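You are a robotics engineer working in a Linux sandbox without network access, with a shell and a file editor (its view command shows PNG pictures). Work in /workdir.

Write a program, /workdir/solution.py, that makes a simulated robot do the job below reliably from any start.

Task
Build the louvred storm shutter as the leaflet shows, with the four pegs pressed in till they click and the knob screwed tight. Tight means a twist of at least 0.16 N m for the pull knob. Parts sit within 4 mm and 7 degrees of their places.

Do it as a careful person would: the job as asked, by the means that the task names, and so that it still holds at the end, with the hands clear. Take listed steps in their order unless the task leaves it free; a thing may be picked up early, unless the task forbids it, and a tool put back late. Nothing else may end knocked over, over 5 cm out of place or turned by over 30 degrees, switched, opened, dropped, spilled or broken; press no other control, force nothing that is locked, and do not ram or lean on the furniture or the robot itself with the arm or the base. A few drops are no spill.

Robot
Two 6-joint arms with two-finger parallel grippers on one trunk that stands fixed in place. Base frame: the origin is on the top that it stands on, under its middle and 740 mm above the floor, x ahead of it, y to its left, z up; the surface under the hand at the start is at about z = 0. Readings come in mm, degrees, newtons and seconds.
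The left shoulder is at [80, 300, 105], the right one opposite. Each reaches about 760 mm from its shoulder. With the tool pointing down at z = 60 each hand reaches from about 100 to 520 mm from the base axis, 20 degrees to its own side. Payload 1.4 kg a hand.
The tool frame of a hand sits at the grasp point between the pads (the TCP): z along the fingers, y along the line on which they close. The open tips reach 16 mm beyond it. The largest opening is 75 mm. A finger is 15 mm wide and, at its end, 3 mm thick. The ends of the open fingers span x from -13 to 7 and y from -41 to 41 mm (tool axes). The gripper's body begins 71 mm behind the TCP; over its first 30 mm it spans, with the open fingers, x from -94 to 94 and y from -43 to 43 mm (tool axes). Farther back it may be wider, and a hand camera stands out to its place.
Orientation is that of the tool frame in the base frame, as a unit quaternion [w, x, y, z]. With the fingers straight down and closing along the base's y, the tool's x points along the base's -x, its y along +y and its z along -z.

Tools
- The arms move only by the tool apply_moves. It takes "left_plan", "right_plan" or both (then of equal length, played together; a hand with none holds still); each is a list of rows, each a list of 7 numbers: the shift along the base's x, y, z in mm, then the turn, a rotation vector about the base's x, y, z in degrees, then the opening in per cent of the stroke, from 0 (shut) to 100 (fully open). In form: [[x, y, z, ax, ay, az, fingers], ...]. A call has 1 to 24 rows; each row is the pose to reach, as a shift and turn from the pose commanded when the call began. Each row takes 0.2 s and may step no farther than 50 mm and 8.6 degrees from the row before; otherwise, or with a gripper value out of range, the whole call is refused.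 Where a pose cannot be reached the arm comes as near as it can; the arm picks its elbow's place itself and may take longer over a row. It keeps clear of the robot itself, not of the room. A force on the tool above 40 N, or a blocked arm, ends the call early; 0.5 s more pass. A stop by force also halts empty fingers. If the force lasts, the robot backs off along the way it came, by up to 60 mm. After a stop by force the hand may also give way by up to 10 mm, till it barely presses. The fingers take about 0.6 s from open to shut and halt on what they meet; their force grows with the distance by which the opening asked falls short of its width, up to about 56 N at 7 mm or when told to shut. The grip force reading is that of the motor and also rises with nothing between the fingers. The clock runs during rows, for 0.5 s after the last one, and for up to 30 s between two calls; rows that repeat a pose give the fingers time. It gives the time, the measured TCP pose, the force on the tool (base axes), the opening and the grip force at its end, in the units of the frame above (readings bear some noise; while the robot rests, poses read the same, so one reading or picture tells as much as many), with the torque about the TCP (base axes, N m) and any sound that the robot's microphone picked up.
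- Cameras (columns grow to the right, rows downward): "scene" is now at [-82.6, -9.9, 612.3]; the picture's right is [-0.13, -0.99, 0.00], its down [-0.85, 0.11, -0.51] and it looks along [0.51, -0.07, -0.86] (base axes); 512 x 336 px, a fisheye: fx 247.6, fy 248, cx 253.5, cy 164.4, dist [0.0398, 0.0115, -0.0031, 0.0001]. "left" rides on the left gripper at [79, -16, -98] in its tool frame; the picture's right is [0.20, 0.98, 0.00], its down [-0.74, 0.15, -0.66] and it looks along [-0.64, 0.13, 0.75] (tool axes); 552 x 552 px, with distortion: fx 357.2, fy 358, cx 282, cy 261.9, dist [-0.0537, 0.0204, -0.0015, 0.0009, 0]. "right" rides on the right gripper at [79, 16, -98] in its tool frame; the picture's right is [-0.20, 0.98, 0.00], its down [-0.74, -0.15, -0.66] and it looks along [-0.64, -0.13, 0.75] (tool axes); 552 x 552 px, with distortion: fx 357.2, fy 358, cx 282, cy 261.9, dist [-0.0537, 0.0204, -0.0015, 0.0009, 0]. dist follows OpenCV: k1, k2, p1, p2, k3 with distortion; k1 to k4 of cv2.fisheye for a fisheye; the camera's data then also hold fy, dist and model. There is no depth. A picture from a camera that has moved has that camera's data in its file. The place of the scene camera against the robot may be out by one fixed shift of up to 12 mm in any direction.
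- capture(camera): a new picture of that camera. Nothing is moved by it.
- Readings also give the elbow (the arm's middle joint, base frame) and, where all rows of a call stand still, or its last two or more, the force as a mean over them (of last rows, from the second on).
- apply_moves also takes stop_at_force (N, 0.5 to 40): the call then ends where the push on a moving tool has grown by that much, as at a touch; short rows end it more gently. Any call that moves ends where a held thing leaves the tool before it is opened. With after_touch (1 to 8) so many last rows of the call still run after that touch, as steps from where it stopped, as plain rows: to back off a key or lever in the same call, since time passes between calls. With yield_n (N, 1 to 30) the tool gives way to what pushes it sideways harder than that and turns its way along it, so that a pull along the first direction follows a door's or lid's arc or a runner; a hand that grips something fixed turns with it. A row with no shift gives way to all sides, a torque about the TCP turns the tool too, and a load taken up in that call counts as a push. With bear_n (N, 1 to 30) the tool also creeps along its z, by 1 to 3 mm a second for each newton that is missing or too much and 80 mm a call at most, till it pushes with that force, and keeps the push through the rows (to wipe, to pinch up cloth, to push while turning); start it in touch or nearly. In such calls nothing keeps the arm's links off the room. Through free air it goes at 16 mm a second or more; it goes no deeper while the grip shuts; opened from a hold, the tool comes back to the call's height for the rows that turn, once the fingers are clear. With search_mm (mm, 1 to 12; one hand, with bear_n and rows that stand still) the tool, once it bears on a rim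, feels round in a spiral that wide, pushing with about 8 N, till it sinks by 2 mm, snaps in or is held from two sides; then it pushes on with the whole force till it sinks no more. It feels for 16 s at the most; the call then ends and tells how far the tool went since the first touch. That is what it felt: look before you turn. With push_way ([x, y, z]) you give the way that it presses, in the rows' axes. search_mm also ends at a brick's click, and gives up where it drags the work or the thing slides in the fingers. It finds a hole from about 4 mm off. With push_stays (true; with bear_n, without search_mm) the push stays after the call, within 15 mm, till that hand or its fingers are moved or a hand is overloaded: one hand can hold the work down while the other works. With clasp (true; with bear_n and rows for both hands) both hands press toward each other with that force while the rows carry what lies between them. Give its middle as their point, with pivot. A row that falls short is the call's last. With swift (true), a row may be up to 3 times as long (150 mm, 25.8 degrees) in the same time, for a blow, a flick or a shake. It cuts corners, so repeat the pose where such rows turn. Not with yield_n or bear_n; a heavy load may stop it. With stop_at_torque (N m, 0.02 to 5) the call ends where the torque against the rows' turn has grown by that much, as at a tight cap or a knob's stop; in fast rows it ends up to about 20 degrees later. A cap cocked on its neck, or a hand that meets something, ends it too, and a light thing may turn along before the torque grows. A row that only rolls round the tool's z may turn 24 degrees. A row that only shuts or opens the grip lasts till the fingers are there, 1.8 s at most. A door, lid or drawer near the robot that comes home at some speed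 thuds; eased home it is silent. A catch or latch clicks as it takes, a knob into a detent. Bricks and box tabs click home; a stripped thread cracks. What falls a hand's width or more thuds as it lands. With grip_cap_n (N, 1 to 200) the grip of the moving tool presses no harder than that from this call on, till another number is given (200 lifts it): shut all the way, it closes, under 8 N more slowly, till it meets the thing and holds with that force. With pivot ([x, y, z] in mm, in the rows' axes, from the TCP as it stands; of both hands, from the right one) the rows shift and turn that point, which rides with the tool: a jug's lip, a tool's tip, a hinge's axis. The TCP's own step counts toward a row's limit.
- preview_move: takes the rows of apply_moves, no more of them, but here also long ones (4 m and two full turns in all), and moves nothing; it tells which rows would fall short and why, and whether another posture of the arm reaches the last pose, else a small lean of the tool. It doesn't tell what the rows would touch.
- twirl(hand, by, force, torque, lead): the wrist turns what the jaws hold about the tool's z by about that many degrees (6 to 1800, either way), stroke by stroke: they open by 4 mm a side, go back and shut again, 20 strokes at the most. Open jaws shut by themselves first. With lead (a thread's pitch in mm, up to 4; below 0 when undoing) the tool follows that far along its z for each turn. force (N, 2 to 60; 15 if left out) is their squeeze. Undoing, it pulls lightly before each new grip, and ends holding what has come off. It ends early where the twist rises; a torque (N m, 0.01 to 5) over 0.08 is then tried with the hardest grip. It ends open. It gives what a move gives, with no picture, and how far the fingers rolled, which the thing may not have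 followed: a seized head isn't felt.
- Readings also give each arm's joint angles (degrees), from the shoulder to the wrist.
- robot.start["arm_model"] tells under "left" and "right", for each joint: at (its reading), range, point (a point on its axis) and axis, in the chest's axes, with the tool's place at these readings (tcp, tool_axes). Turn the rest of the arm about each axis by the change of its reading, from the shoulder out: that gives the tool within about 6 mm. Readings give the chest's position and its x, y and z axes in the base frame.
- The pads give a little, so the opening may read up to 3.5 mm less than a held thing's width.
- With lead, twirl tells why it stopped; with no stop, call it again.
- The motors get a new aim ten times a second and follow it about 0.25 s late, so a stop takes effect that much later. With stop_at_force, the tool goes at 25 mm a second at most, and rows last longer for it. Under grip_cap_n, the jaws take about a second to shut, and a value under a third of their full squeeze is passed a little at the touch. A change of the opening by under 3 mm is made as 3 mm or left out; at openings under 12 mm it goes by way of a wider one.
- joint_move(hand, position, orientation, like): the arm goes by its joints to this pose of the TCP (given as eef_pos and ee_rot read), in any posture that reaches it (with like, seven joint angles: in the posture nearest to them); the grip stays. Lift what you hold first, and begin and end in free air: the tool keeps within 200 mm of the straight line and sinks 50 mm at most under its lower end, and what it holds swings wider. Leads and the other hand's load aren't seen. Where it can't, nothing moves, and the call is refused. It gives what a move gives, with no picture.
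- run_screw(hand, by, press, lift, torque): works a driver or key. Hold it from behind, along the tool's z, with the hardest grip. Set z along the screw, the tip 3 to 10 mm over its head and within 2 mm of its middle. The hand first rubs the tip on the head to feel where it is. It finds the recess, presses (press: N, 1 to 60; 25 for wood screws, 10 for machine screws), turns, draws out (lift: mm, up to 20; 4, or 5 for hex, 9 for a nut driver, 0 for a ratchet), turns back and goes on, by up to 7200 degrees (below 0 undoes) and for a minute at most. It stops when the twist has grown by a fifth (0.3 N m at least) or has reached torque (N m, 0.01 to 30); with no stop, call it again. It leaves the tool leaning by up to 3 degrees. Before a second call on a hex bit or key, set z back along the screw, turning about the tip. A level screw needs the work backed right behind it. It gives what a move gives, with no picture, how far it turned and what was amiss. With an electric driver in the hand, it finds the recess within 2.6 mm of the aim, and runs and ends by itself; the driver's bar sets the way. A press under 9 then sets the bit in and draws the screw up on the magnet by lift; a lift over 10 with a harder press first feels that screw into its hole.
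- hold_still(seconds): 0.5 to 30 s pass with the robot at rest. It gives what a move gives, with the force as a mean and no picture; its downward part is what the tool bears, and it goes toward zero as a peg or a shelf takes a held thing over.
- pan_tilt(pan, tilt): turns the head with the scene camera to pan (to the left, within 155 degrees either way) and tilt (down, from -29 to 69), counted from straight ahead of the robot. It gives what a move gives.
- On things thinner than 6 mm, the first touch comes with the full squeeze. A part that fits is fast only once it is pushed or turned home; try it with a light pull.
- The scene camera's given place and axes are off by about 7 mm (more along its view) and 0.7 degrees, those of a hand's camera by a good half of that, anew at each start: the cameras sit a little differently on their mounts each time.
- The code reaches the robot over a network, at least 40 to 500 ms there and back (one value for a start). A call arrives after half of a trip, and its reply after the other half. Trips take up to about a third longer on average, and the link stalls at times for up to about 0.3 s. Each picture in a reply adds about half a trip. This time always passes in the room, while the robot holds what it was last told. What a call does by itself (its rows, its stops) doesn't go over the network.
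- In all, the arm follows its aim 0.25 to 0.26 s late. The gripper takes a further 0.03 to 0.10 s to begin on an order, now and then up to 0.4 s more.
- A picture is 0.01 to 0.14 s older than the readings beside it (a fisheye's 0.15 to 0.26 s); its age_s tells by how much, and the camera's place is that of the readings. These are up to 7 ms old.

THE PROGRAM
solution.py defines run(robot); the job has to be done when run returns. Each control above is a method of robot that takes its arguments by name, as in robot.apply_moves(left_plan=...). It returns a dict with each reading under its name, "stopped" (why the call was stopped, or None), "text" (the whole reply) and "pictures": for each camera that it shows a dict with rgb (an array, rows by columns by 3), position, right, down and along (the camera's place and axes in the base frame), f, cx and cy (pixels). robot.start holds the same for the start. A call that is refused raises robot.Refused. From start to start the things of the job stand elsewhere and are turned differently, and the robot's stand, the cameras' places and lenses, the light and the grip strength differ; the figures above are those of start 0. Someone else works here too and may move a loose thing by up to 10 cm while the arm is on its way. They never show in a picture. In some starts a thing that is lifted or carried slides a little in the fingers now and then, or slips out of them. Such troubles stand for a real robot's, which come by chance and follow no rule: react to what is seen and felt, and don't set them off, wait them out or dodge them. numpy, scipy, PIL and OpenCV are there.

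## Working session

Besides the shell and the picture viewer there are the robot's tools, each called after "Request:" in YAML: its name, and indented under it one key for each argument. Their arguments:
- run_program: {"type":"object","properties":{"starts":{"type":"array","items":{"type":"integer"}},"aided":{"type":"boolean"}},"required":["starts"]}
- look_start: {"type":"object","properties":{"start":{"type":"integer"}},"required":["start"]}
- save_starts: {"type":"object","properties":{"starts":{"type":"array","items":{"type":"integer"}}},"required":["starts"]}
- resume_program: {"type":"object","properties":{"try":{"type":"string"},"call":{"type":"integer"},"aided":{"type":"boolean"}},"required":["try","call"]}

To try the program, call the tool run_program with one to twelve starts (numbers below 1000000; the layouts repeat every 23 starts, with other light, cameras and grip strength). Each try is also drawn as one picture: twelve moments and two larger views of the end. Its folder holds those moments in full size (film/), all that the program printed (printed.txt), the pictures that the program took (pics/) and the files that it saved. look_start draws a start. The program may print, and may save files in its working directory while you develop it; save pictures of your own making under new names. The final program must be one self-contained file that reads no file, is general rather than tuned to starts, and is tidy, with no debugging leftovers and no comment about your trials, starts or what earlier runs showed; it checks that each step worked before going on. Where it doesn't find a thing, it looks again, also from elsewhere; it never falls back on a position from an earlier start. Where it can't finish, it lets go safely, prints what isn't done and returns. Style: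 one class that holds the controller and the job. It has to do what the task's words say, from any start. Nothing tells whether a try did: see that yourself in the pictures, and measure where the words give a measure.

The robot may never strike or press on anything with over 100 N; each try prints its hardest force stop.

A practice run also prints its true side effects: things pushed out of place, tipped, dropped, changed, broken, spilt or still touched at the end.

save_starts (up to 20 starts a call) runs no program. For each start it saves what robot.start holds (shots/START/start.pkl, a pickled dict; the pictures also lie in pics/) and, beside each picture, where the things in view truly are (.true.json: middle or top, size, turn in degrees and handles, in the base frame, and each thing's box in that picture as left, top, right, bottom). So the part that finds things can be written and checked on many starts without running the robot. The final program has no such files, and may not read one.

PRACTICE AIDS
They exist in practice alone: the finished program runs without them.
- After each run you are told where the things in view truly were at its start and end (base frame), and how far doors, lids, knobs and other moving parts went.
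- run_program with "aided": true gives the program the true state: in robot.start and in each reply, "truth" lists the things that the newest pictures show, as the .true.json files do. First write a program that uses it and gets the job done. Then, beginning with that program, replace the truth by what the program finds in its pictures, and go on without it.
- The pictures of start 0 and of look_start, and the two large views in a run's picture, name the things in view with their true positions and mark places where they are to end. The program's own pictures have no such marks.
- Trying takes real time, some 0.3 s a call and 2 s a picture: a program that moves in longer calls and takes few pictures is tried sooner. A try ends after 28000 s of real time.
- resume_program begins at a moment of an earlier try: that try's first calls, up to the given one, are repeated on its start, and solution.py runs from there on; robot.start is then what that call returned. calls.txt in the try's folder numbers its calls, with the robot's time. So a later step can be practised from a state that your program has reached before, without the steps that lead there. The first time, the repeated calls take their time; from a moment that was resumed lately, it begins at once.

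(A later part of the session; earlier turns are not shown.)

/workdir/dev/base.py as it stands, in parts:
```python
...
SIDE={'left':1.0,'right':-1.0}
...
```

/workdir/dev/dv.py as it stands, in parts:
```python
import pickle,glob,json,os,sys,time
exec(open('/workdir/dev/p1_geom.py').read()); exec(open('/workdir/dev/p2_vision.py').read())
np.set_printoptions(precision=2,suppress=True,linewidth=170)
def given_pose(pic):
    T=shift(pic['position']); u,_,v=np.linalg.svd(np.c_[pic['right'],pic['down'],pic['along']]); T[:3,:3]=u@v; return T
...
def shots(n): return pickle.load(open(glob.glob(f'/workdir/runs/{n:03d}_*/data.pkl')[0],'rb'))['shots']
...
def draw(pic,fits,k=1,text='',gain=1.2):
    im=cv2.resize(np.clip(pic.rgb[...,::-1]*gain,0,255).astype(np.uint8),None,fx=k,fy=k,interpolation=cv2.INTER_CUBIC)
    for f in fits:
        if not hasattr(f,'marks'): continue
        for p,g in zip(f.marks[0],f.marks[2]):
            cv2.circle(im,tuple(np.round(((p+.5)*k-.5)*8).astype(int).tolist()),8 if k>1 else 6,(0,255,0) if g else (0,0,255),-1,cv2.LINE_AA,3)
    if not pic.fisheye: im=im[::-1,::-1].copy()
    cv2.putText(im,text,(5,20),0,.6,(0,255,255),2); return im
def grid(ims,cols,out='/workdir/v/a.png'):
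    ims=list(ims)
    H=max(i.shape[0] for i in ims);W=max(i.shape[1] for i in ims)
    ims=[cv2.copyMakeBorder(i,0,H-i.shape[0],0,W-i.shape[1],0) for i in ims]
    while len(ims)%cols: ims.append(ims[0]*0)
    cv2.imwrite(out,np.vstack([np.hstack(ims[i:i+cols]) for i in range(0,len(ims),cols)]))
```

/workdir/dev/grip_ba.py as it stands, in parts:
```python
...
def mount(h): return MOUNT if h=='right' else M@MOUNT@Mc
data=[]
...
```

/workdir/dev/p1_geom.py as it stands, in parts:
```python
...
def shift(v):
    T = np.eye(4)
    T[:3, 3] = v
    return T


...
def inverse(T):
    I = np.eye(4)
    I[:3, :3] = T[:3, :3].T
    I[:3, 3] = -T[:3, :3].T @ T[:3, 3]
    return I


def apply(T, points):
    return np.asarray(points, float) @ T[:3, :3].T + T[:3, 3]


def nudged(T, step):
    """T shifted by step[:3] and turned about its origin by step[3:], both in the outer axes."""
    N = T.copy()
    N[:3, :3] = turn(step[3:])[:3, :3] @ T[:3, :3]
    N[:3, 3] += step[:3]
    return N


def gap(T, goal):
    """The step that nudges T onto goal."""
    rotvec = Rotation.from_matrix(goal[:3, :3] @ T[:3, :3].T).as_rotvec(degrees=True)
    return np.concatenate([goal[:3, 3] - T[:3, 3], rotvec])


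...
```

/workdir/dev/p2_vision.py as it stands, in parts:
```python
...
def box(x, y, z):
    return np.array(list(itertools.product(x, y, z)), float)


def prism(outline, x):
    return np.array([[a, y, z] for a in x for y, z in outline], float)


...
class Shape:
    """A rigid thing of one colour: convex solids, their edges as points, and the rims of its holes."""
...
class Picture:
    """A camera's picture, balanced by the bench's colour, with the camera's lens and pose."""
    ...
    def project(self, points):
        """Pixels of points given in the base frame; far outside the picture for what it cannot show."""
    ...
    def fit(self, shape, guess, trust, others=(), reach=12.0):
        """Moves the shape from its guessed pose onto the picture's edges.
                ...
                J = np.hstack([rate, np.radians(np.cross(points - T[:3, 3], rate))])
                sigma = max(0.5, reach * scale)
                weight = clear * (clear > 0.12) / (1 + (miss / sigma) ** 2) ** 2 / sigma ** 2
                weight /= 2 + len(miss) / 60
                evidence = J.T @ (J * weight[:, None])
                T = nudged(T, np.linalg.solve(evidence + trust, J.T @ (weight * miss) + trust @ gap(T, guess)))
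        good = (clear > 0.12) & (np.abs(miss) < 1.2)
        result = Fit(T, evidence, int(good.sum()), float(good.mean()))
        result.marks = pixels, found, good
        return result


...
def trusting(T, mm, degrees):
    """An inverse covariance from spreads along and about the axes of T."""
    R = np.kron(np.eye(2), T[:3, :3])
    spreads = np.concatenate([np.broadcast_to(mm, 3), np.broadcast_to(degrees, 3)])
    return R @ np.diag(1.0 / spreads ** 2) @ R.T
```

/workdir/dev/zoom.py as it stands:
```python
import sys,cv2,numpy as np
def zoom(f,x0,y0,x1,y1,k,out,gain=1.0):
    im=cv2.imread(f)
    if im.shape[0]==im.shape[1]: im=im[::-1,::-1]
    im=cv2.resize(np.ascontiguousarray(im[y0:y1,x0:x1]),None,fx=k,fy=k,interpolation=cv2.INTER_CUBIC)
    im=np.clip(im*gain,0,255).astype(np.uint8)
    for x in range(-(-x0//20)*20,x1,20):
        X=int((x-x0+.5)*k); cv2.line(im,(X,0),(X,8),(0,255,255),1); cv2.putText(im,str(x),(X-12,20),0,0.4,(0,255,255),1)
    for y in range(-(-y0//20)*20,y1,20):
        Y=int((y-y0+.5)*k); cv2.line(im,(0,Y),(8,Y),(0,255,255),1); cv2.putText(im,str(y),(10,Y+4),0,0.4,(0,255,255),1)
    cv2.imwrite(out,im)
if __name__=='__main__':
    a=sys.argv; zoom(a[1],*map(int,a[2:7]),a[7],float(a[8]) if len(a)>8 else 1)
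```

View /workdir/v/a.png

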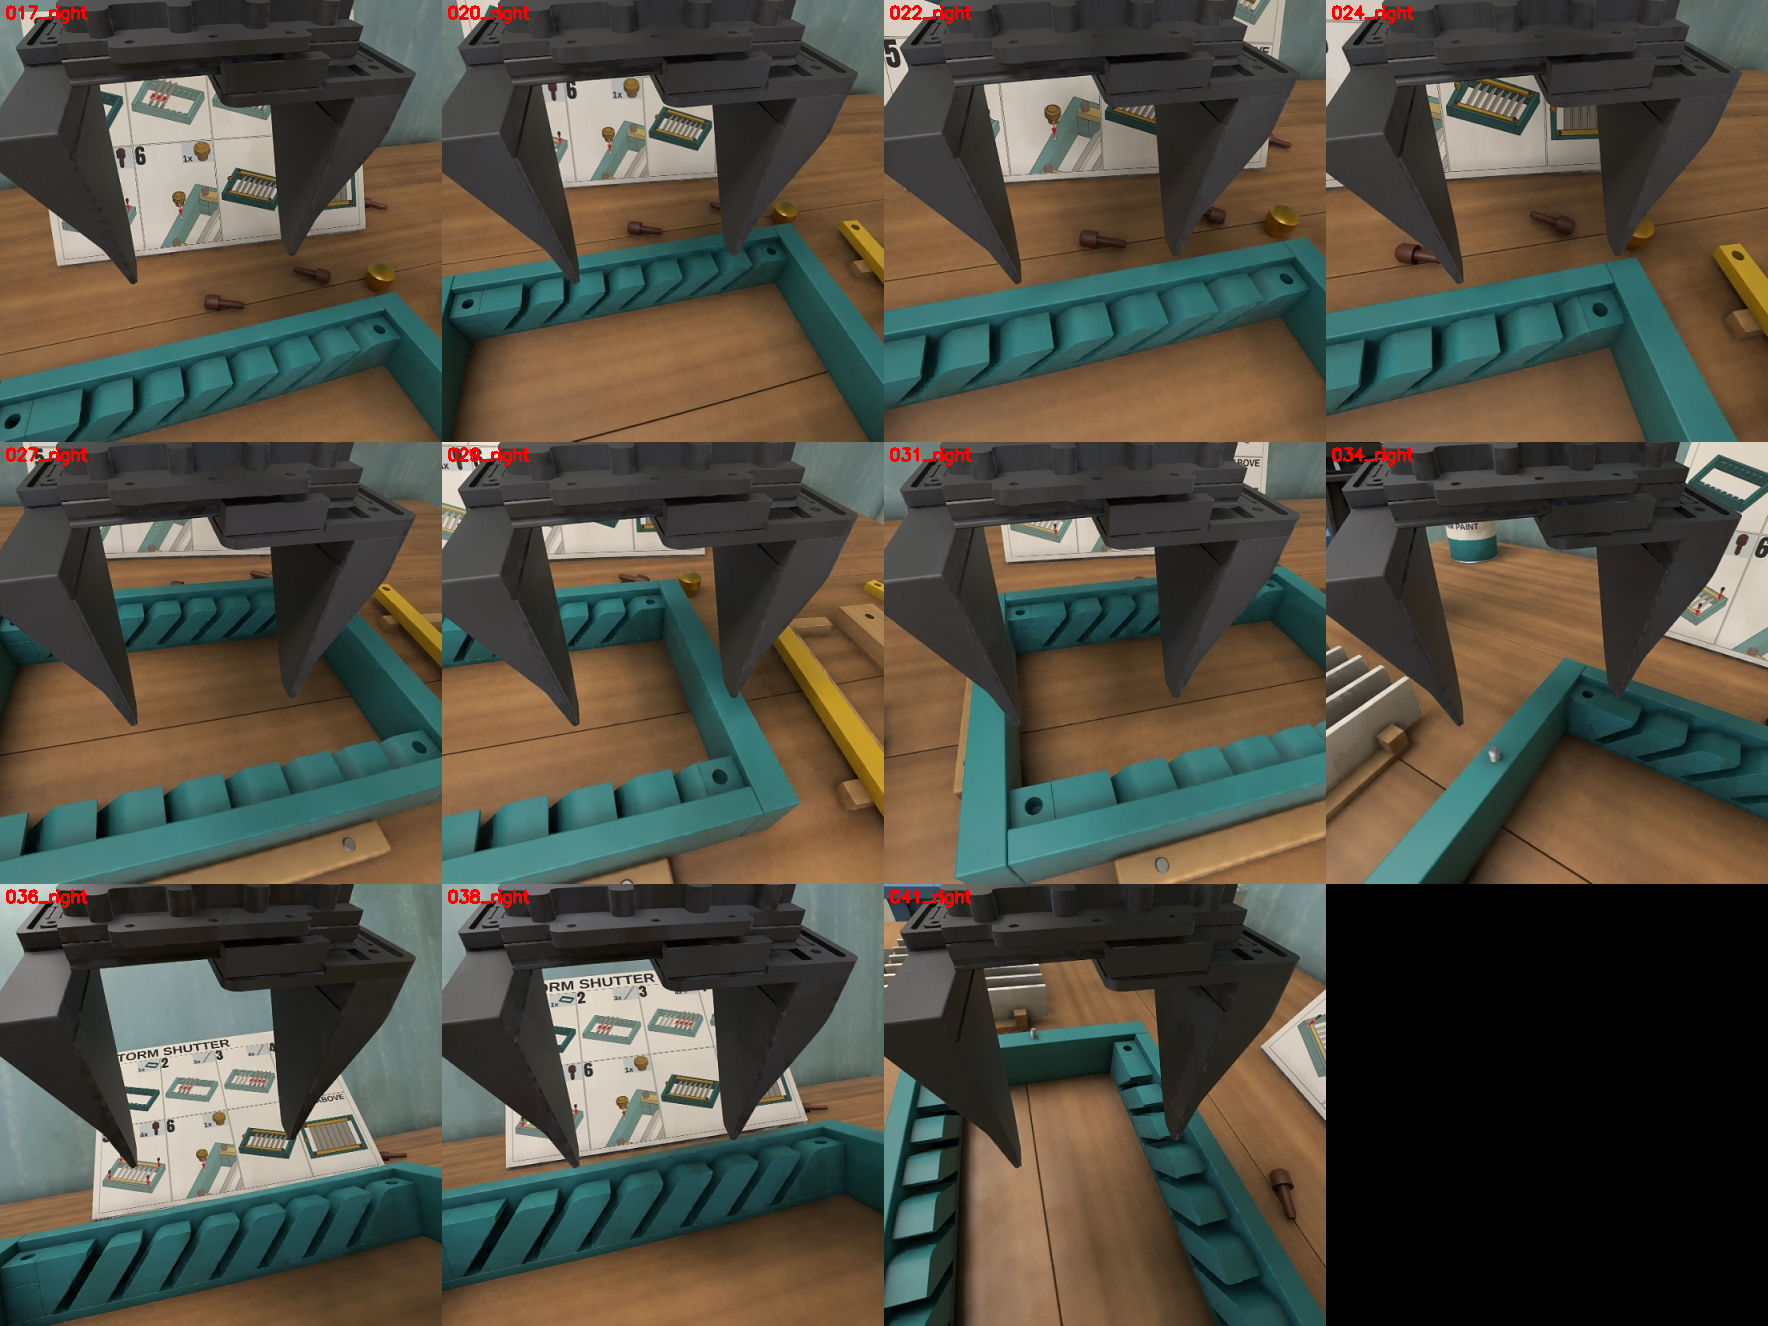

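View /workdir/v/b.png

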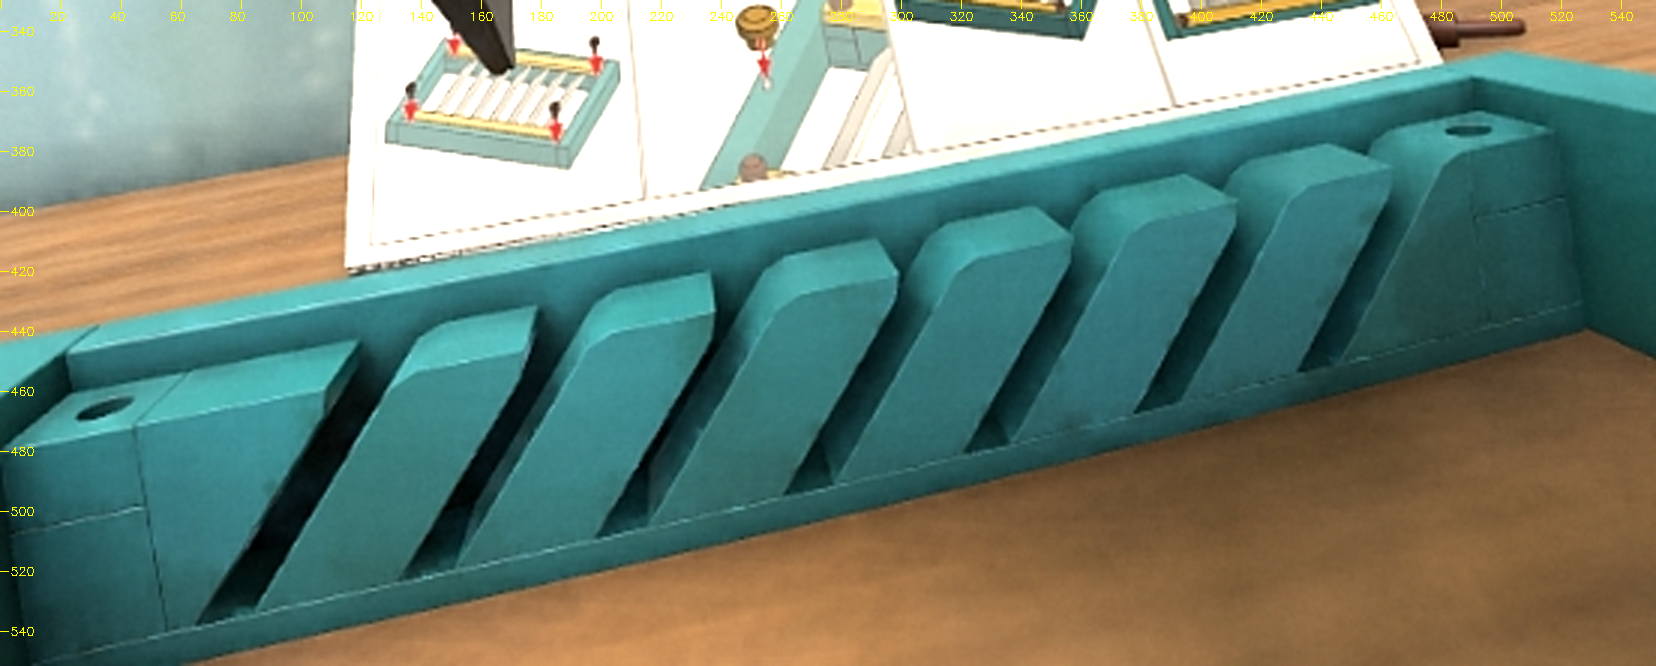

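```bash
cd /workdir/dev; cat > frame_fit.py <<'EOF'
from dv import *
P0=dict(H=49.3,Xi=100.3,Yi=148.4,Xc=78.6,Hc=41.3,hx=89.6,hy=136.6,hr=4.25,t0=94.5,pitch=34.17,b0=121.6,c0=111.8,Hf=6,slope=40,cl=5,cr=3,m0=77)
def frame(H,Xi,Yi,Xc,Hc,hx,hy,hr,t0,pitch,b0,c0,Hf,slope,cl,cr,m0):
    t=math.tan(math.radians(slope)); S=[]
    for s in (1,-1):
        S.append(box([s*Xi,s*115],[-170,170],[0,H])); S.append(box([-115,115],[s*Yi,s*170],[0,H]))
        xs=[s*Xc,s*(Xi+1)]
        S.append(box(xs,[-Yi-1,Yi+1],[0,Hf]))
        L=lambda k:[(b0-pitch*k,Hf-.01),(b0-pitch*k-(Hc-cl-Hf)*t,Hc-cl),(t0-pitch*k,Hc)]
        R=lambda k:[(c0-pitch*k,Hf-.01),(c0-pitch*k-(Hc-cr-Hf)*t,Hc-cr),(m0-pitch*k,Hc)]
        S.append(prism(L(0)+[(Yi+1,Hf-.01),(Yi+1,Hc)],xs))
        for k in range(6): S.append(prism(R(k)+L(k+1),xs))
        S.append(prism(R(6)+[(-Yi-1,Hf-.01),(-Yi-1,Hc)],xs))
    return Shape('teal',S,4.0,[(np.array([a*hx,b*hy,Hc]),hr,1) for a in(1,-1) for b in(1,-1)])
if __name__=='__main__':
    F=frame(**P0); print(len(F.points),F.planes.shape)
    ims=[]
    for s in shots(4)[6:17]:
        pic=Picture(s['pic'],given_pose(s['pic']))
        T=shift([313,-160,0]); t=time.time()
        f=pic.fit(F,T,trusting(T,10,3),reach=25)
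        print(gap(T,f.pose),f.count,round(f.share,2),round(time.time()-t,2))
        ims.append(draw(pic,[f]))
    grid(ims,4)
EOF
python frame_fit.py
```

```text
3832 (22, 8, 4)
[-1.63 -0.34  0.33  1.4   1.95  2.06] 531 0.99 0.07
[-6.02  4.68 -0.07  1.72  2.07  1.96] 627 0.95 0.08
[-0.35 -0.55  1.48  2.05  1.86  1.75] 490 0.99 0.07
[-2.86  0.53  3.89  1.95  1.22  1.73] 342 0.99 0.05
[-2.43  6.71 -3.37  1.72  2.05  1.85] 573 0.62 0.14
[-3.51  7.17 -0.45  1.77  1.62  1.68] 480 0.68 0.09
[-0.53  3.85 -4.92  1.39  2.61  1.93] 574 0.61 0.12
[ 3.73  3.92 -3.48  1.08  1.63  2.19] 352 0.91 0.06
[ 2.4  -1.7  -1.6  -0.54  1.35  1.74] 540 0.96 0.07
[ 1.18 -1.23 -1.27 -0.02  1.71  2.11] 502 0.96 0.06
[-5.2   6.13 -2.81  1.55  2.17  2.27] 689 0.76 0.13
```

View /workdir/v/a.png

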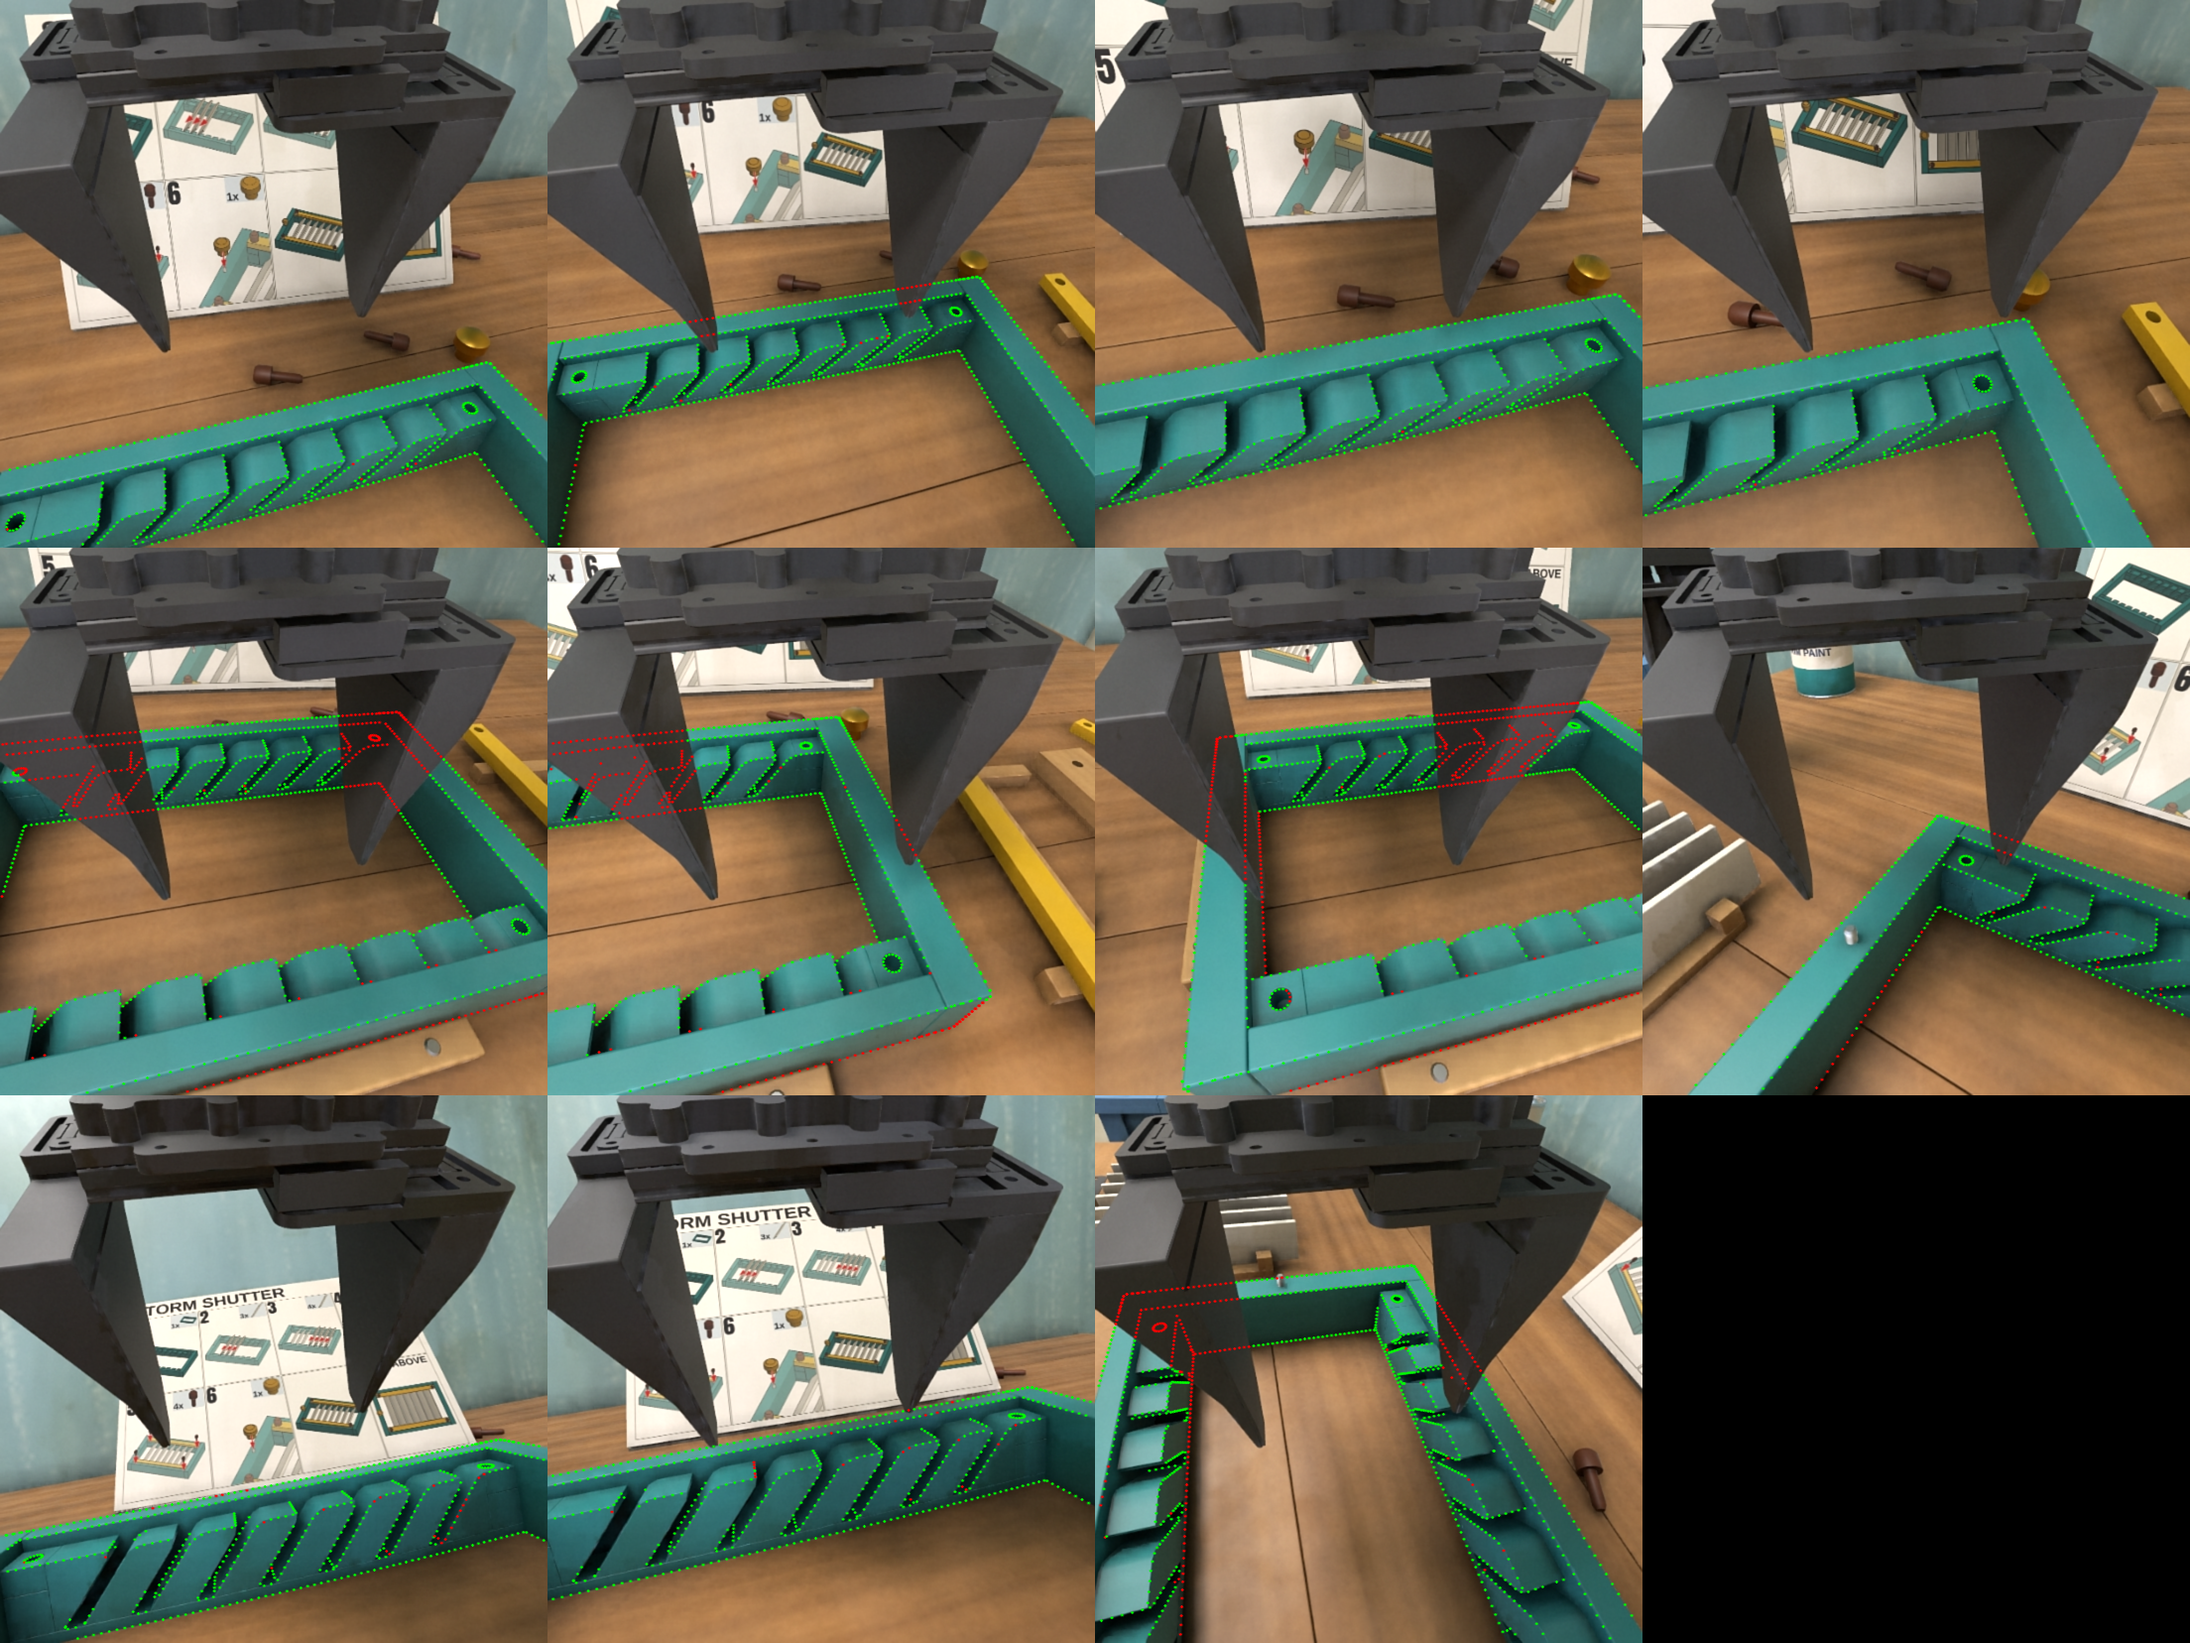

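```bash
cd /workdir/dev; python - <<'EOF'
import re
s=open('p2_vision.py').read()
s=s.replace("result.marks = pixels, found, good","result.marks = pixels, found, good, index[use], across")
open('p2_vision.py','w').write(s)
EOF
cat > frame_ba.py <<'EOF'
from frame_fit import *
from scipy.spatial import cKDTree
def refine(build,P0,views,lens=True,its=4,prior=2.0,fixed=()):
    """views: list of (pic,T,others,lensgroup)"""
    P=dict(P0); names=[n for n in P if n not in fixed]; groups=sorted({v[3] for v in views}); Ts=[v[1] for v in views]
    for it in range(its):
        F=build(**P); D=[]
        for n in names:
            G=build(**{**P,n:P[n]+0.02}); t=cKDTree(np.hstack([G.points,3*np.abs(G.tangents)]))
            d,i=t.query(np.hstack([F.points,3*np.abs(F.tangents)])); D.append((G.points[i]-F.points)/0.02*(d<0.3)[:,None])
        D=np.array(D); N=len(names); n0=N+4*len(groups); H=np.zeros((n0+6*len(views),)*2); g=np.zeros(len(H)); allm=[]
        for k,(pic,_,others,grp) in enumerate(views):
            f=pic.fit(F,Ts[k],trusting(Ts[k],10,3),others,reach=25 if it==0 else 4); T=Ts[k]=f.pose
            if f.count<10: continue
            _,found,good,idx,across=f.marks; found,idx,across=found[good],idx[good],across[good]
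            pts=apply(T,F.points[idx]); px=pic.project(pts); miss=((found-px)*across).sum(1); allm.append(miss)
            rate=np.column_stack([((pic.project(pts+.1*e)-px)*across).sum(1)*10 for e in np.eye(3)])
            J=np.zeros((len(miss),len(H))); J[:,n0+6*k:n0+6*k+6]=np.hstack([rate,np.radians(np.cross(pts-T[:3,3],rate))])
            J[:,:N]=np.einsum('pmk,mk->mp',D[:,idx]@T[:3,:3].T,rate)
            o=N+4*groups.index(grp); rel=px-pic.K[:2,2]
            if lens: J[:,o]=(rel*across).sum(1)/100; J[:,o+1:o+3]=across; J[:,o+3]=(rel*across).sum(1)*(rel**2).sum(1)/357**2/100
            w=1/(1+(miss/.4)**2)/.4**2/4
            H+=J.T@(J*w[:,None]); g+=J.T@(w*miss)
        H+=np.diag([1/prior**2]*N+[1/9]*(4*len(groups))+[1e-3]*(6*len(views)))
        x=np.linalg.solve(H,g); sd=np.sqrt(np.diag(np.linalg.inv(H)))
        for n,d in zip(names,x): P[n]+=d
        for k,v in enumerate(views):
            o=N+4*groups.index(v[3]); K=v[0].K; K[0,0]*=1+x[o]/100; K[1,1]*=1+x[o]/100; K[:2,2]+=x[o+1:o+3]; v[0].dist=v[0].dist+[x[o+3]/100,0,0,0,0]
            Ts[k]=nudged(Ts[k],x[n0+6*k:n0+6*k+6])
        m=np.concatenate(allm); print(it,len(m),m.std().round(3),np.median(np.abs(m)).round(3))
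    print({n:(round(P[n],2),round(s,2)) for n,s in zip(names,sd.tolist())} if 0 else ', '.join(f'{n}={P[n]:.2f}({s:.2f})' for n,s in zip(names,sd)))
    for grp in groups:
        v=[v for v in views if v[3]==grp][0][0]; o=N+4*groups.index(grp); print(grp,v.K[0,0],v.K[:2,2],v.dist[0],sd[o:o+4])
    return P,Ts
if __name__=='__main__':
  for lens in (False,True):
    views=[(Picture(s['pic'],given_pose(s['pic'])),shift([313,-160,0]),[],0) for s in shots(4)[6:17]]
    refine(frame,P0,views,lens)
EOF
python frame_ba.py
```

```text
0 5700 0.375 0.221
1 5762 0.304 0.149
2 5848 0.295 0.131
3 5856 0.297 0.127
H=49.41(0.05), Xi=100.37(0.04), Yi=148.53(0.04), Xc=78.34(0.03), Hc=41.62(0.05), hx=89.26(0.06), hy=136.24(0.07), hr=4.39(0.04), t0=94.16(0.07), pitch=34.04(0.02), b0=121.38(0.10), c0=112.01(0.09), Hf=6.32(0.08), slope=40.05(0.09), cl=4.93(0.26), cr=2.36(0.26), m0=78.73(0.38)
0 357.2 [282.  261.9] -0.0537 [3. 3. 3. 3.]
0 5700 0.375 0.221
1 5769 0.298 0.143
2 5852 0.287 0.128
3 5857 0.288 0.124
H=49.33(0.05), Xi=100.37(0.04), Yi=148.48(0.04), Xc=78.30(0.03), Hc=41.61(0.05), hx=89.22(0.06), hy=136.18(0.07), hr=4.39(0.04), t0=94.13(0.07), pitch=34.03(0.02), b0=121.32(0.10), c0=111.97(0.09), Hf=6.32(0.08), slope=40.04(0.09), cl=4.89(0.26), cr=2.36(0.26), m0=78.68(0.38)
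0 359.61511023803564 [281.5  262.51] -0.05342328881673472 [0.17 0.23 0.61 0.08]
```

```bash
cd /workdir; ls runs/005_start22/pics/*.png | head -14; f=$(ls runs/005_start22/pics/*right.png | sed -n 3p); python dev/zoom.py $f 0 0 552 380 2 v/b.png 1.8; f=$(ls runs/005_start22/pics/*right.png | sed -n 6p); python dev/zoom.py $f 0 0 552 380 2 v/c.png 1.8; python -c "
import cv2,numpy as np
cv2.imwrite('v/b.png',np.vstack([cv2.imread('v/b.png'),cv2.imread('v/c.png')]))"
```

```text
runs/005_start22/pics/000_left.png
runs/005_start22/pics/000_right.png
runs/005_start22/pics/000_scene.png
runs/005_start22/pics/005_left.png
runs/005_start22/pics/007_right.png
runs/005_start22/pics/010_left.png
runs/005_start22/pics/012_right.png
runs/005_start22/pics/015_left.png
runs/005_start22/pics/017_right.png
runs/005_start22/pics/020_left.png
runs/005_start22/pics/022_right.png
runs/005_start22/pics/025_left.png
runs/005_start22/pics/027_right.png
runs/005_start22/pics/030_left.png
```

View /workdir/v/b.png

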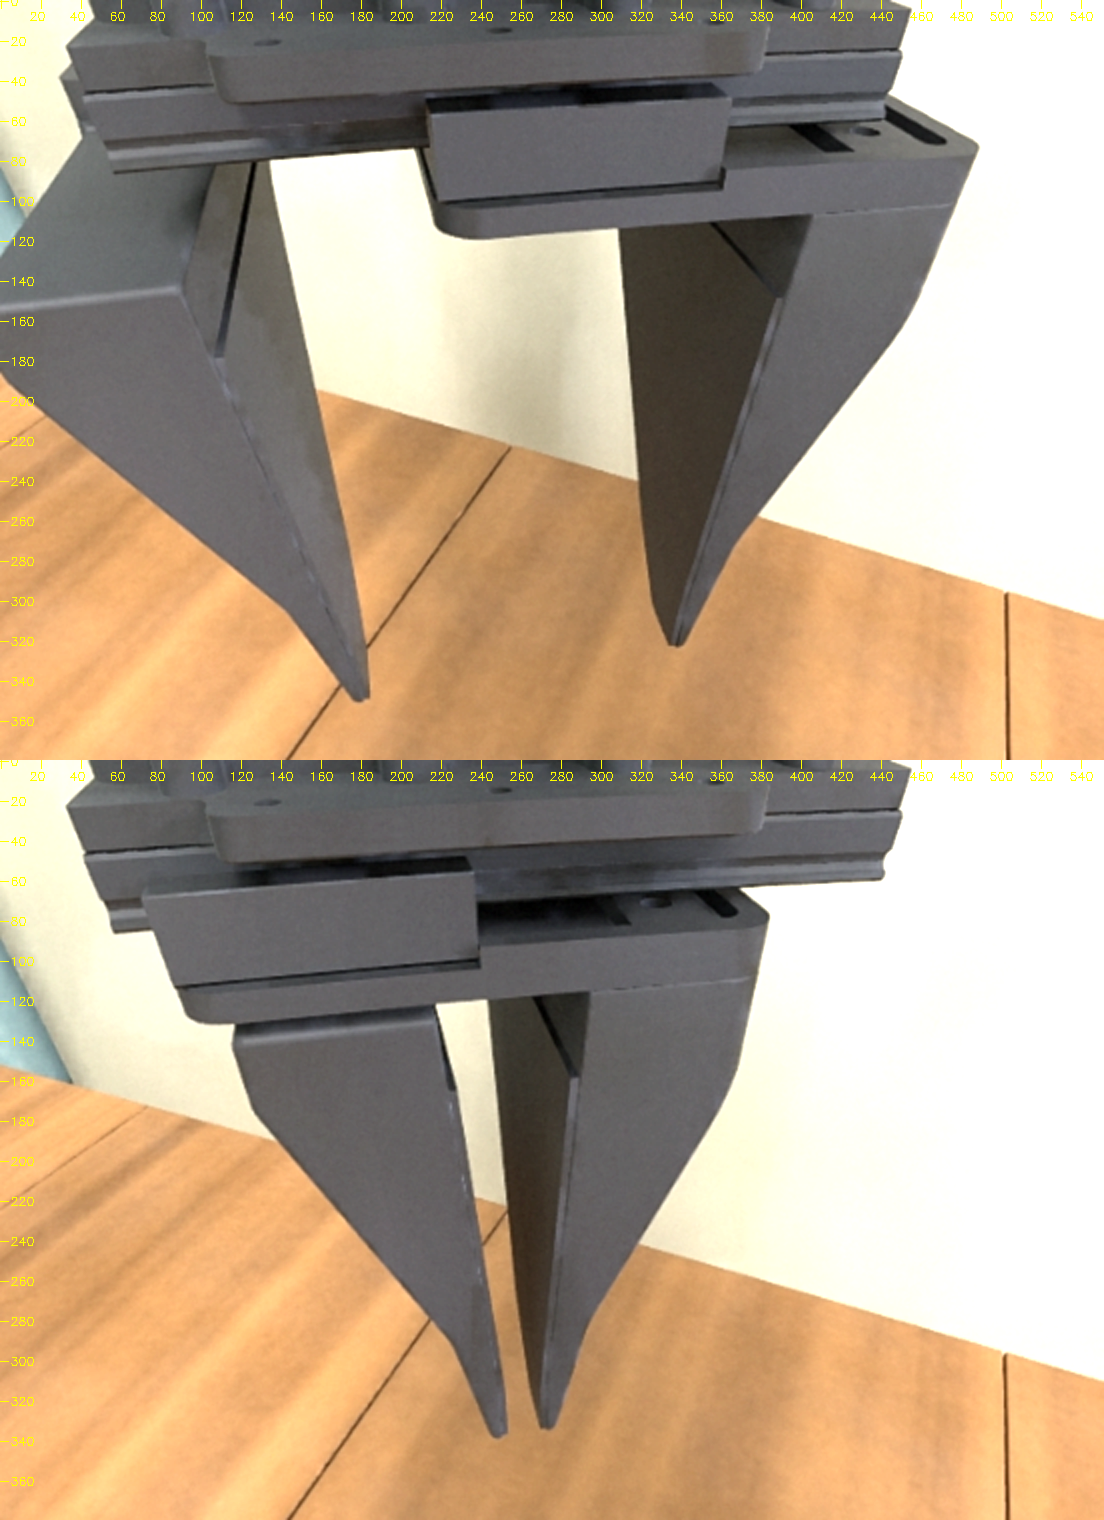

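```bash
cd /workdir/dev; cat > grip_fit.py <<'EOF'
from grip_ba import *
from scipy.spatial import cKDTree
G0=dict(xf=5.2,xt=5.2,zt=13.5,xb=-4.,yt=2.6,x1=-11.,z1=4.,zk=-13.,yk=7.8,xk=-23.,x2=-44.,ys=23.4,zs=-49.,yo=24.5,za=-64.5,xc=4.7,zc=-66.,yc=35.2,xr=-1.9,zr=-73.,p0=0.,yb=24.2)
def gripper(hand,width,xf,xt,zt,xb,yt,x1,z1,zk,yk,xk,x2,ys,zs,yo,za,xc,zc,yc,xr,zr,p0,yb):
    tip=np.array([[xt,p0,zt],[xb,p0,zt],[xt,yt,zt],[xb,yt,zt],[x1,p0,z1],[xk,p0,zk],[xf,p0,zk],[xf,yk,zk],[xk+6,yk/2,zk]])
    S=[]
    for s in (1,-1):
        top=za if s>0 else zc-1; y=yo if s>0 else yb
        root=np.array([[xk,p0,zk],[xf,p0,zk],[xf,yk,zk],[xk+6,yk/2,zk],[xf,ys,zs],[xf,y,zs-8],[xf,y,top],[xf,p0,top],[x2,p0,-50],[x2-8,p0,top],[-30,y-2,top]])
        S+=[(p+[0,width/2,0])*[1,s,1] for p in (tip,root)]
    S.append(box([-20,xc],np.array([-yb,yc])-width/2,[zc,-73]))
    S.append(box([-94,xr],[-44,37],[zr,-101]))
    return Shape('dark',[p*[1,-SIDE[hand],1] for p in S],2.0)
def trust_mount(h,mm=4,deg=.45):
    c=mount(h)[:3,3]; A=np.eye(6); A[:3,3:]=np.radians(np.cross(np.eye(3),c)).T
    return A.T@np.diag([1/mm**2]*3+[1/deg**2]*3)@A
if __name__=='__main__':
    P=dict(G0); names=list(P); N=len(names)
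    pics=[Picture(d[3],mount(d[1])) for d in data]
    groups=sorted({d[0] for d in data}); Ts={g:np.eye(4) for g in groups}
    for it in range(5):
        cache={}
        def model(h,w):
            w=round(w*2)/2 if w>74 else w
            if (h,w) not in cache:
                F=gripper(h,w,**P); D=[]
                for n in names:
                    G=gripper(h,w,**{**P,n:P[n]+0.02}); t=cKDTree(np.hstack([G.points,3*np.abs(G.tangents)]))
                    d,i=t.query(np.hstack([F.points,3*np.abs(F.tangents)])); D.append((G.points[i]-F.points)/0.02*(d<0.3)[:,None])
                cache[h,w]=F,np.array(D)
            return cache[h,w]
        n0=N; H=np.zeros((n0+6*len(groups),)*2); g=np.zeros(len(H)); allm=[]; fits=[]
        for pic,(grp,h,w,_) in zip(pics,data):
            F,D=model(h,w); T=Ts[grp]
            f=pic.fit(F,T if it else np.eye(4),trust_mount(h),reach=30 if it==0 else 8); fits.append(f)
            if it==0: T=Ts[grp]=f.pose
            if f.count<60: continue
            _,found,good,idx,across=f.marks
            good=(np.abs(((found-f.marks[0])*across).sum(1))<2.5 if it<2 else good)&(F.points[idx,2]>-74)
            found,idx,across=found[good],idx[good],across[good]
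            pts=apply(T,F.points[idx]); px=pic.project(pts); miss=((found-px)*across).sum(1); allm.append(miss)
            rate=np.column_stack([((pic.project(pts+.1*e)-px)*across).sum(1)*10 for e in np.eye(3)])
            k=n0+6*groups.index(grp)
            J=np.zeros((len(miss),len(H))); J[:,k:k+6]=np.hstack([rate,np.radians(np.cross(pts-T[:3,3],rate))])
            J[:,:N]=np.einsum('pmk,mk->mp',D[:,idx]@T[:3,:3].T,rate)
            wt=1/(1+(miss/.7)**2)/.5**2/6
            H+=J.T@(J*wt[:,None]); g+=J.T@(wt*miss)
        H[:N,:N]+=np.eye(N)/9; g[:N]+=np.array([G0[n]-P[n] for n in names])/9
        for i,grp in enumerate(groups):
            k=n0+6*i; tr=trust_mount('left' if 'left' in grp else 'right'); H[k:k+6,k:k+6]+=tr; g[k:k+6]+=tr@gap(Ts[grp],np.eye(4))
        x=np.linalg.solve(H,g); sd=np.sqrt(np.diag(np.linalg.inv(H)))
        for n,d in zip(names,x): P[n]+=d
        for i,grp in enumerate(groups): Ts[grp]=nudged(Ts[grp],x[n0+6*i:][:6])
        m=np.concatenate(allm); print(it,len(m),m.std().round(3),np.median(np.abs(m)).round(3))
    print(', '.join(f'{n}={P[n]:.2f}({s:.2f})' for n,s in zip(names,sd)))
    E=np.array([gap(mount(h),inverse(Ts[g])@mount(h)) for g in groups for h in ['left' if 'left' in g else 'right']])
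    for g,e in zip(groups,E): print(g,e,[ (f.count,round(f.share,2)) for f,d in zip(fits,data) if d[0]==g][:3])
    print(E.mean(0),E.std(0))
    pickle.dump(P,open('grip.pkl','wb'))
    grid([draw(pics[i],[fits[i]],1,data[i][0],1.6)[:400] for i in (0,1,4,7,46,49,53,55,56)],3)
EOF
python grip_fit.py
```

```text
0 25496 1.2 0.842
1 25619 1.61 0.826
2 13037 0.853 0.354
3 13565 0.976 0.287
4 13761 0.679 0.259
xf=5.68(0.37), xt=6.44(0.37), zt=11.90(0.10), xb=-4.76(0.40), yt=2.58(0.05), x1=-17.95(0.54), z1=-2.72(0.56), zk=-13.81(0.14), yk=7.88(0.06), xk=-23.20(0.41), x2=-39.31(0.45), ys=23.70(0.08), zs=-50.97(0.16), yo=24.50(0.11), za=-64.77(0.03), xc=5.16(0.37), zc=-66.20(0.03), yc=35.27(0.03), xr=-1.53(0.47), zr=-73.16(0.09), p0=-0.01(0.03), yb=23.96(0.06)
0left [-2.81 -1.05  1.25 -0.45 -0.56 -0.13] [(247, 0.61)]
0right [ 2.3   2.26 -5.57 -0.09 -0.35  0.32] [(168, 0.39)]
10left [ 2.45 -1.95  3.52 -0.54 -0.51 -0.38] [(247, 0.59)]
10right [ 5.74  6.43 -4.16 -0.45 -0.17  0.2 ] [(215, 0.49)]
11left [-3.01  1.73 -2.67 -0.   -0.31 -0.09] [(235, 0.57)]
11right [-3.53 -3.4  -4.17  0.24 -0.64  0.04] [(243, 0.6)]
12left [-6.61  0.7   0.31 -0.68 -0.31 -0.16] [(242, 0.61)]
12right [ 0.18  2.6   1.27  0.23 -0.12  0.09] [(220, 0.53)]
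13left [-0.39 -3.89 -2.14 -0.01 -0.54 -0.18] [(227, 0.53)]
13right [ 3.44  0.87 -5.17  0.34 -0.48  0.42] [(257, 0.6), (250, 0.59), (247, 0.58)]
14left [ 5.73 -3.59 -7.37 -0.05 -0.08  0.12] [(184, 0.42)]
14right [ 1.17  1.8  -4.95  0.18 -0.12  0.39] [(234, 0.55)]
15left [ 3.77 -4.12 -0.87 -0.15 -0.71 -0.69] [(236, 0.54)]
15right [ 2.21 -0.93 -0.87  0.6  -0.55  0.24] [(240, 0.58)]
16left [ 0.41 -3.26 -2.24  0.03  0.36  0.15] [(194, 0.46)]
16right [ 2.64 -1.12 -3.82  0.32 -0.63  0.24] [(247, 0.59)]
17left [ 0.08 -1.33 -2.17 -0.1   0.04 -0.37] [(216, 0.51)]
17right [-5.32  3.5   6.06  0.2  -0.6   0.44] [(242, 0.61)]
18left [-4.26  0.82 -3.76 -0.25 -0.43 -0.12] [(246, 0.59)]
18right [ 1.26  0.51  0.4   0.32 -0.69  0.17] [(256, 0.62)]
19left [-1.22  4.81 -1.3  -0.44 -0.33  0.15] [(219, 0.54)]
19right [ 4.58  1.31 -5.02  0.45 -0.43  0.33] [(244, 0.57)]
1left [-0.98 -3.79 -7.64 -0.14 -0.33 -0.06] [(174, 0.4)]
1right [-1.47  3.11 -0.31  0.05  0.12 -0.09] [(203, 0.49)]
20left [-3.81 -0.16 -4.37 -0.32 -0.07 -0.16] [(199, 0.47)]
20right [ 0.62  3.12 -5.51 -0.03 -0.42 -0.22] [(223, 0.52)]
21left [-1.8  -2.39  3.03 -0.53 -0.37  0.03] [(240, 0.59)]
21right [-1.79  1.2  -2.13  0.02 -0.72  0.46] [(219, 0.53)]
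22left [ 2.89  0.09 -1.18  0.25 -0.32  0.45] [(172, 0.4), (134, 0.31), (145, 0.34)]
22right [ 0.95 -3.55  0.59  0.23 -0.61  0.1 ] [(221, 0.55), (219, 0.54), (232, 0.56)]
2left [ 4.34  2.03 -7.83 -0.38 -0.57 -0.1 ] [(236, 0.55)]
2right [ 4.7   1.04 -6.53  0.52 -0.25 -0.01] [(241, 0.56)]
3left [ 1.52  0.11 -3.19 -0.19 -0.01 -0.38] [(234, 0.55)]
3right [ 3.82 -2.65 -5.3   0.21 -0.29 -0.3 ] [(263, 0.63)]
4left [-5.95  0.53  6.1  -0.15 -0.39 -0.32] [(195, 0.51)]
4right [ 1.2   3.47 -4.67 -0.1  -0.12 -0.  ] [(247, 0.57)]
5left [ 2.72  5.19  2.   -0.59 -0.31  0.4 ] [(227, 0.56)]
5right [ 4.83 -3.53 -9.28  0.06  0.12  0.23] [(249, 0.59)]
6left [-1.62 -0.74 -1.37 -0.09 -0.43 -0.08] [(231, 0.55)]
6right [ 1.8   2.51  2.27  0.47 -0.38 -0.09] [(246, 0.59)]
7left [-4.95 -0.18  1.19 -0.35 -0.65 -0.37] [(237, 0.59)]
7right [ 2.34 -8.63  1.97 -0.15 -0.46 -0.01] [(202, 0.51)]
8left [  3.51  -0.61 -11.53  -0.18  -0.19   0.24] [(178, 0.4)]
8right [ 2.4   2.05 -2.14  0.34 -0.69  0.04] [(234, 0.55)]
9left [-1.49 -0.51 -2.75 -0.08 -0.54  0.2 ] [(227, 0.54)]
9right [-2.03 -2.3   6.05  0.18 -0.65  0.01] [(201, 0.5)]
[ 0.45 -0.04 -2.09 -0.03 -0.36  0.02] [3.2  2.89 3.93 0.31 0.25 0.26]
```

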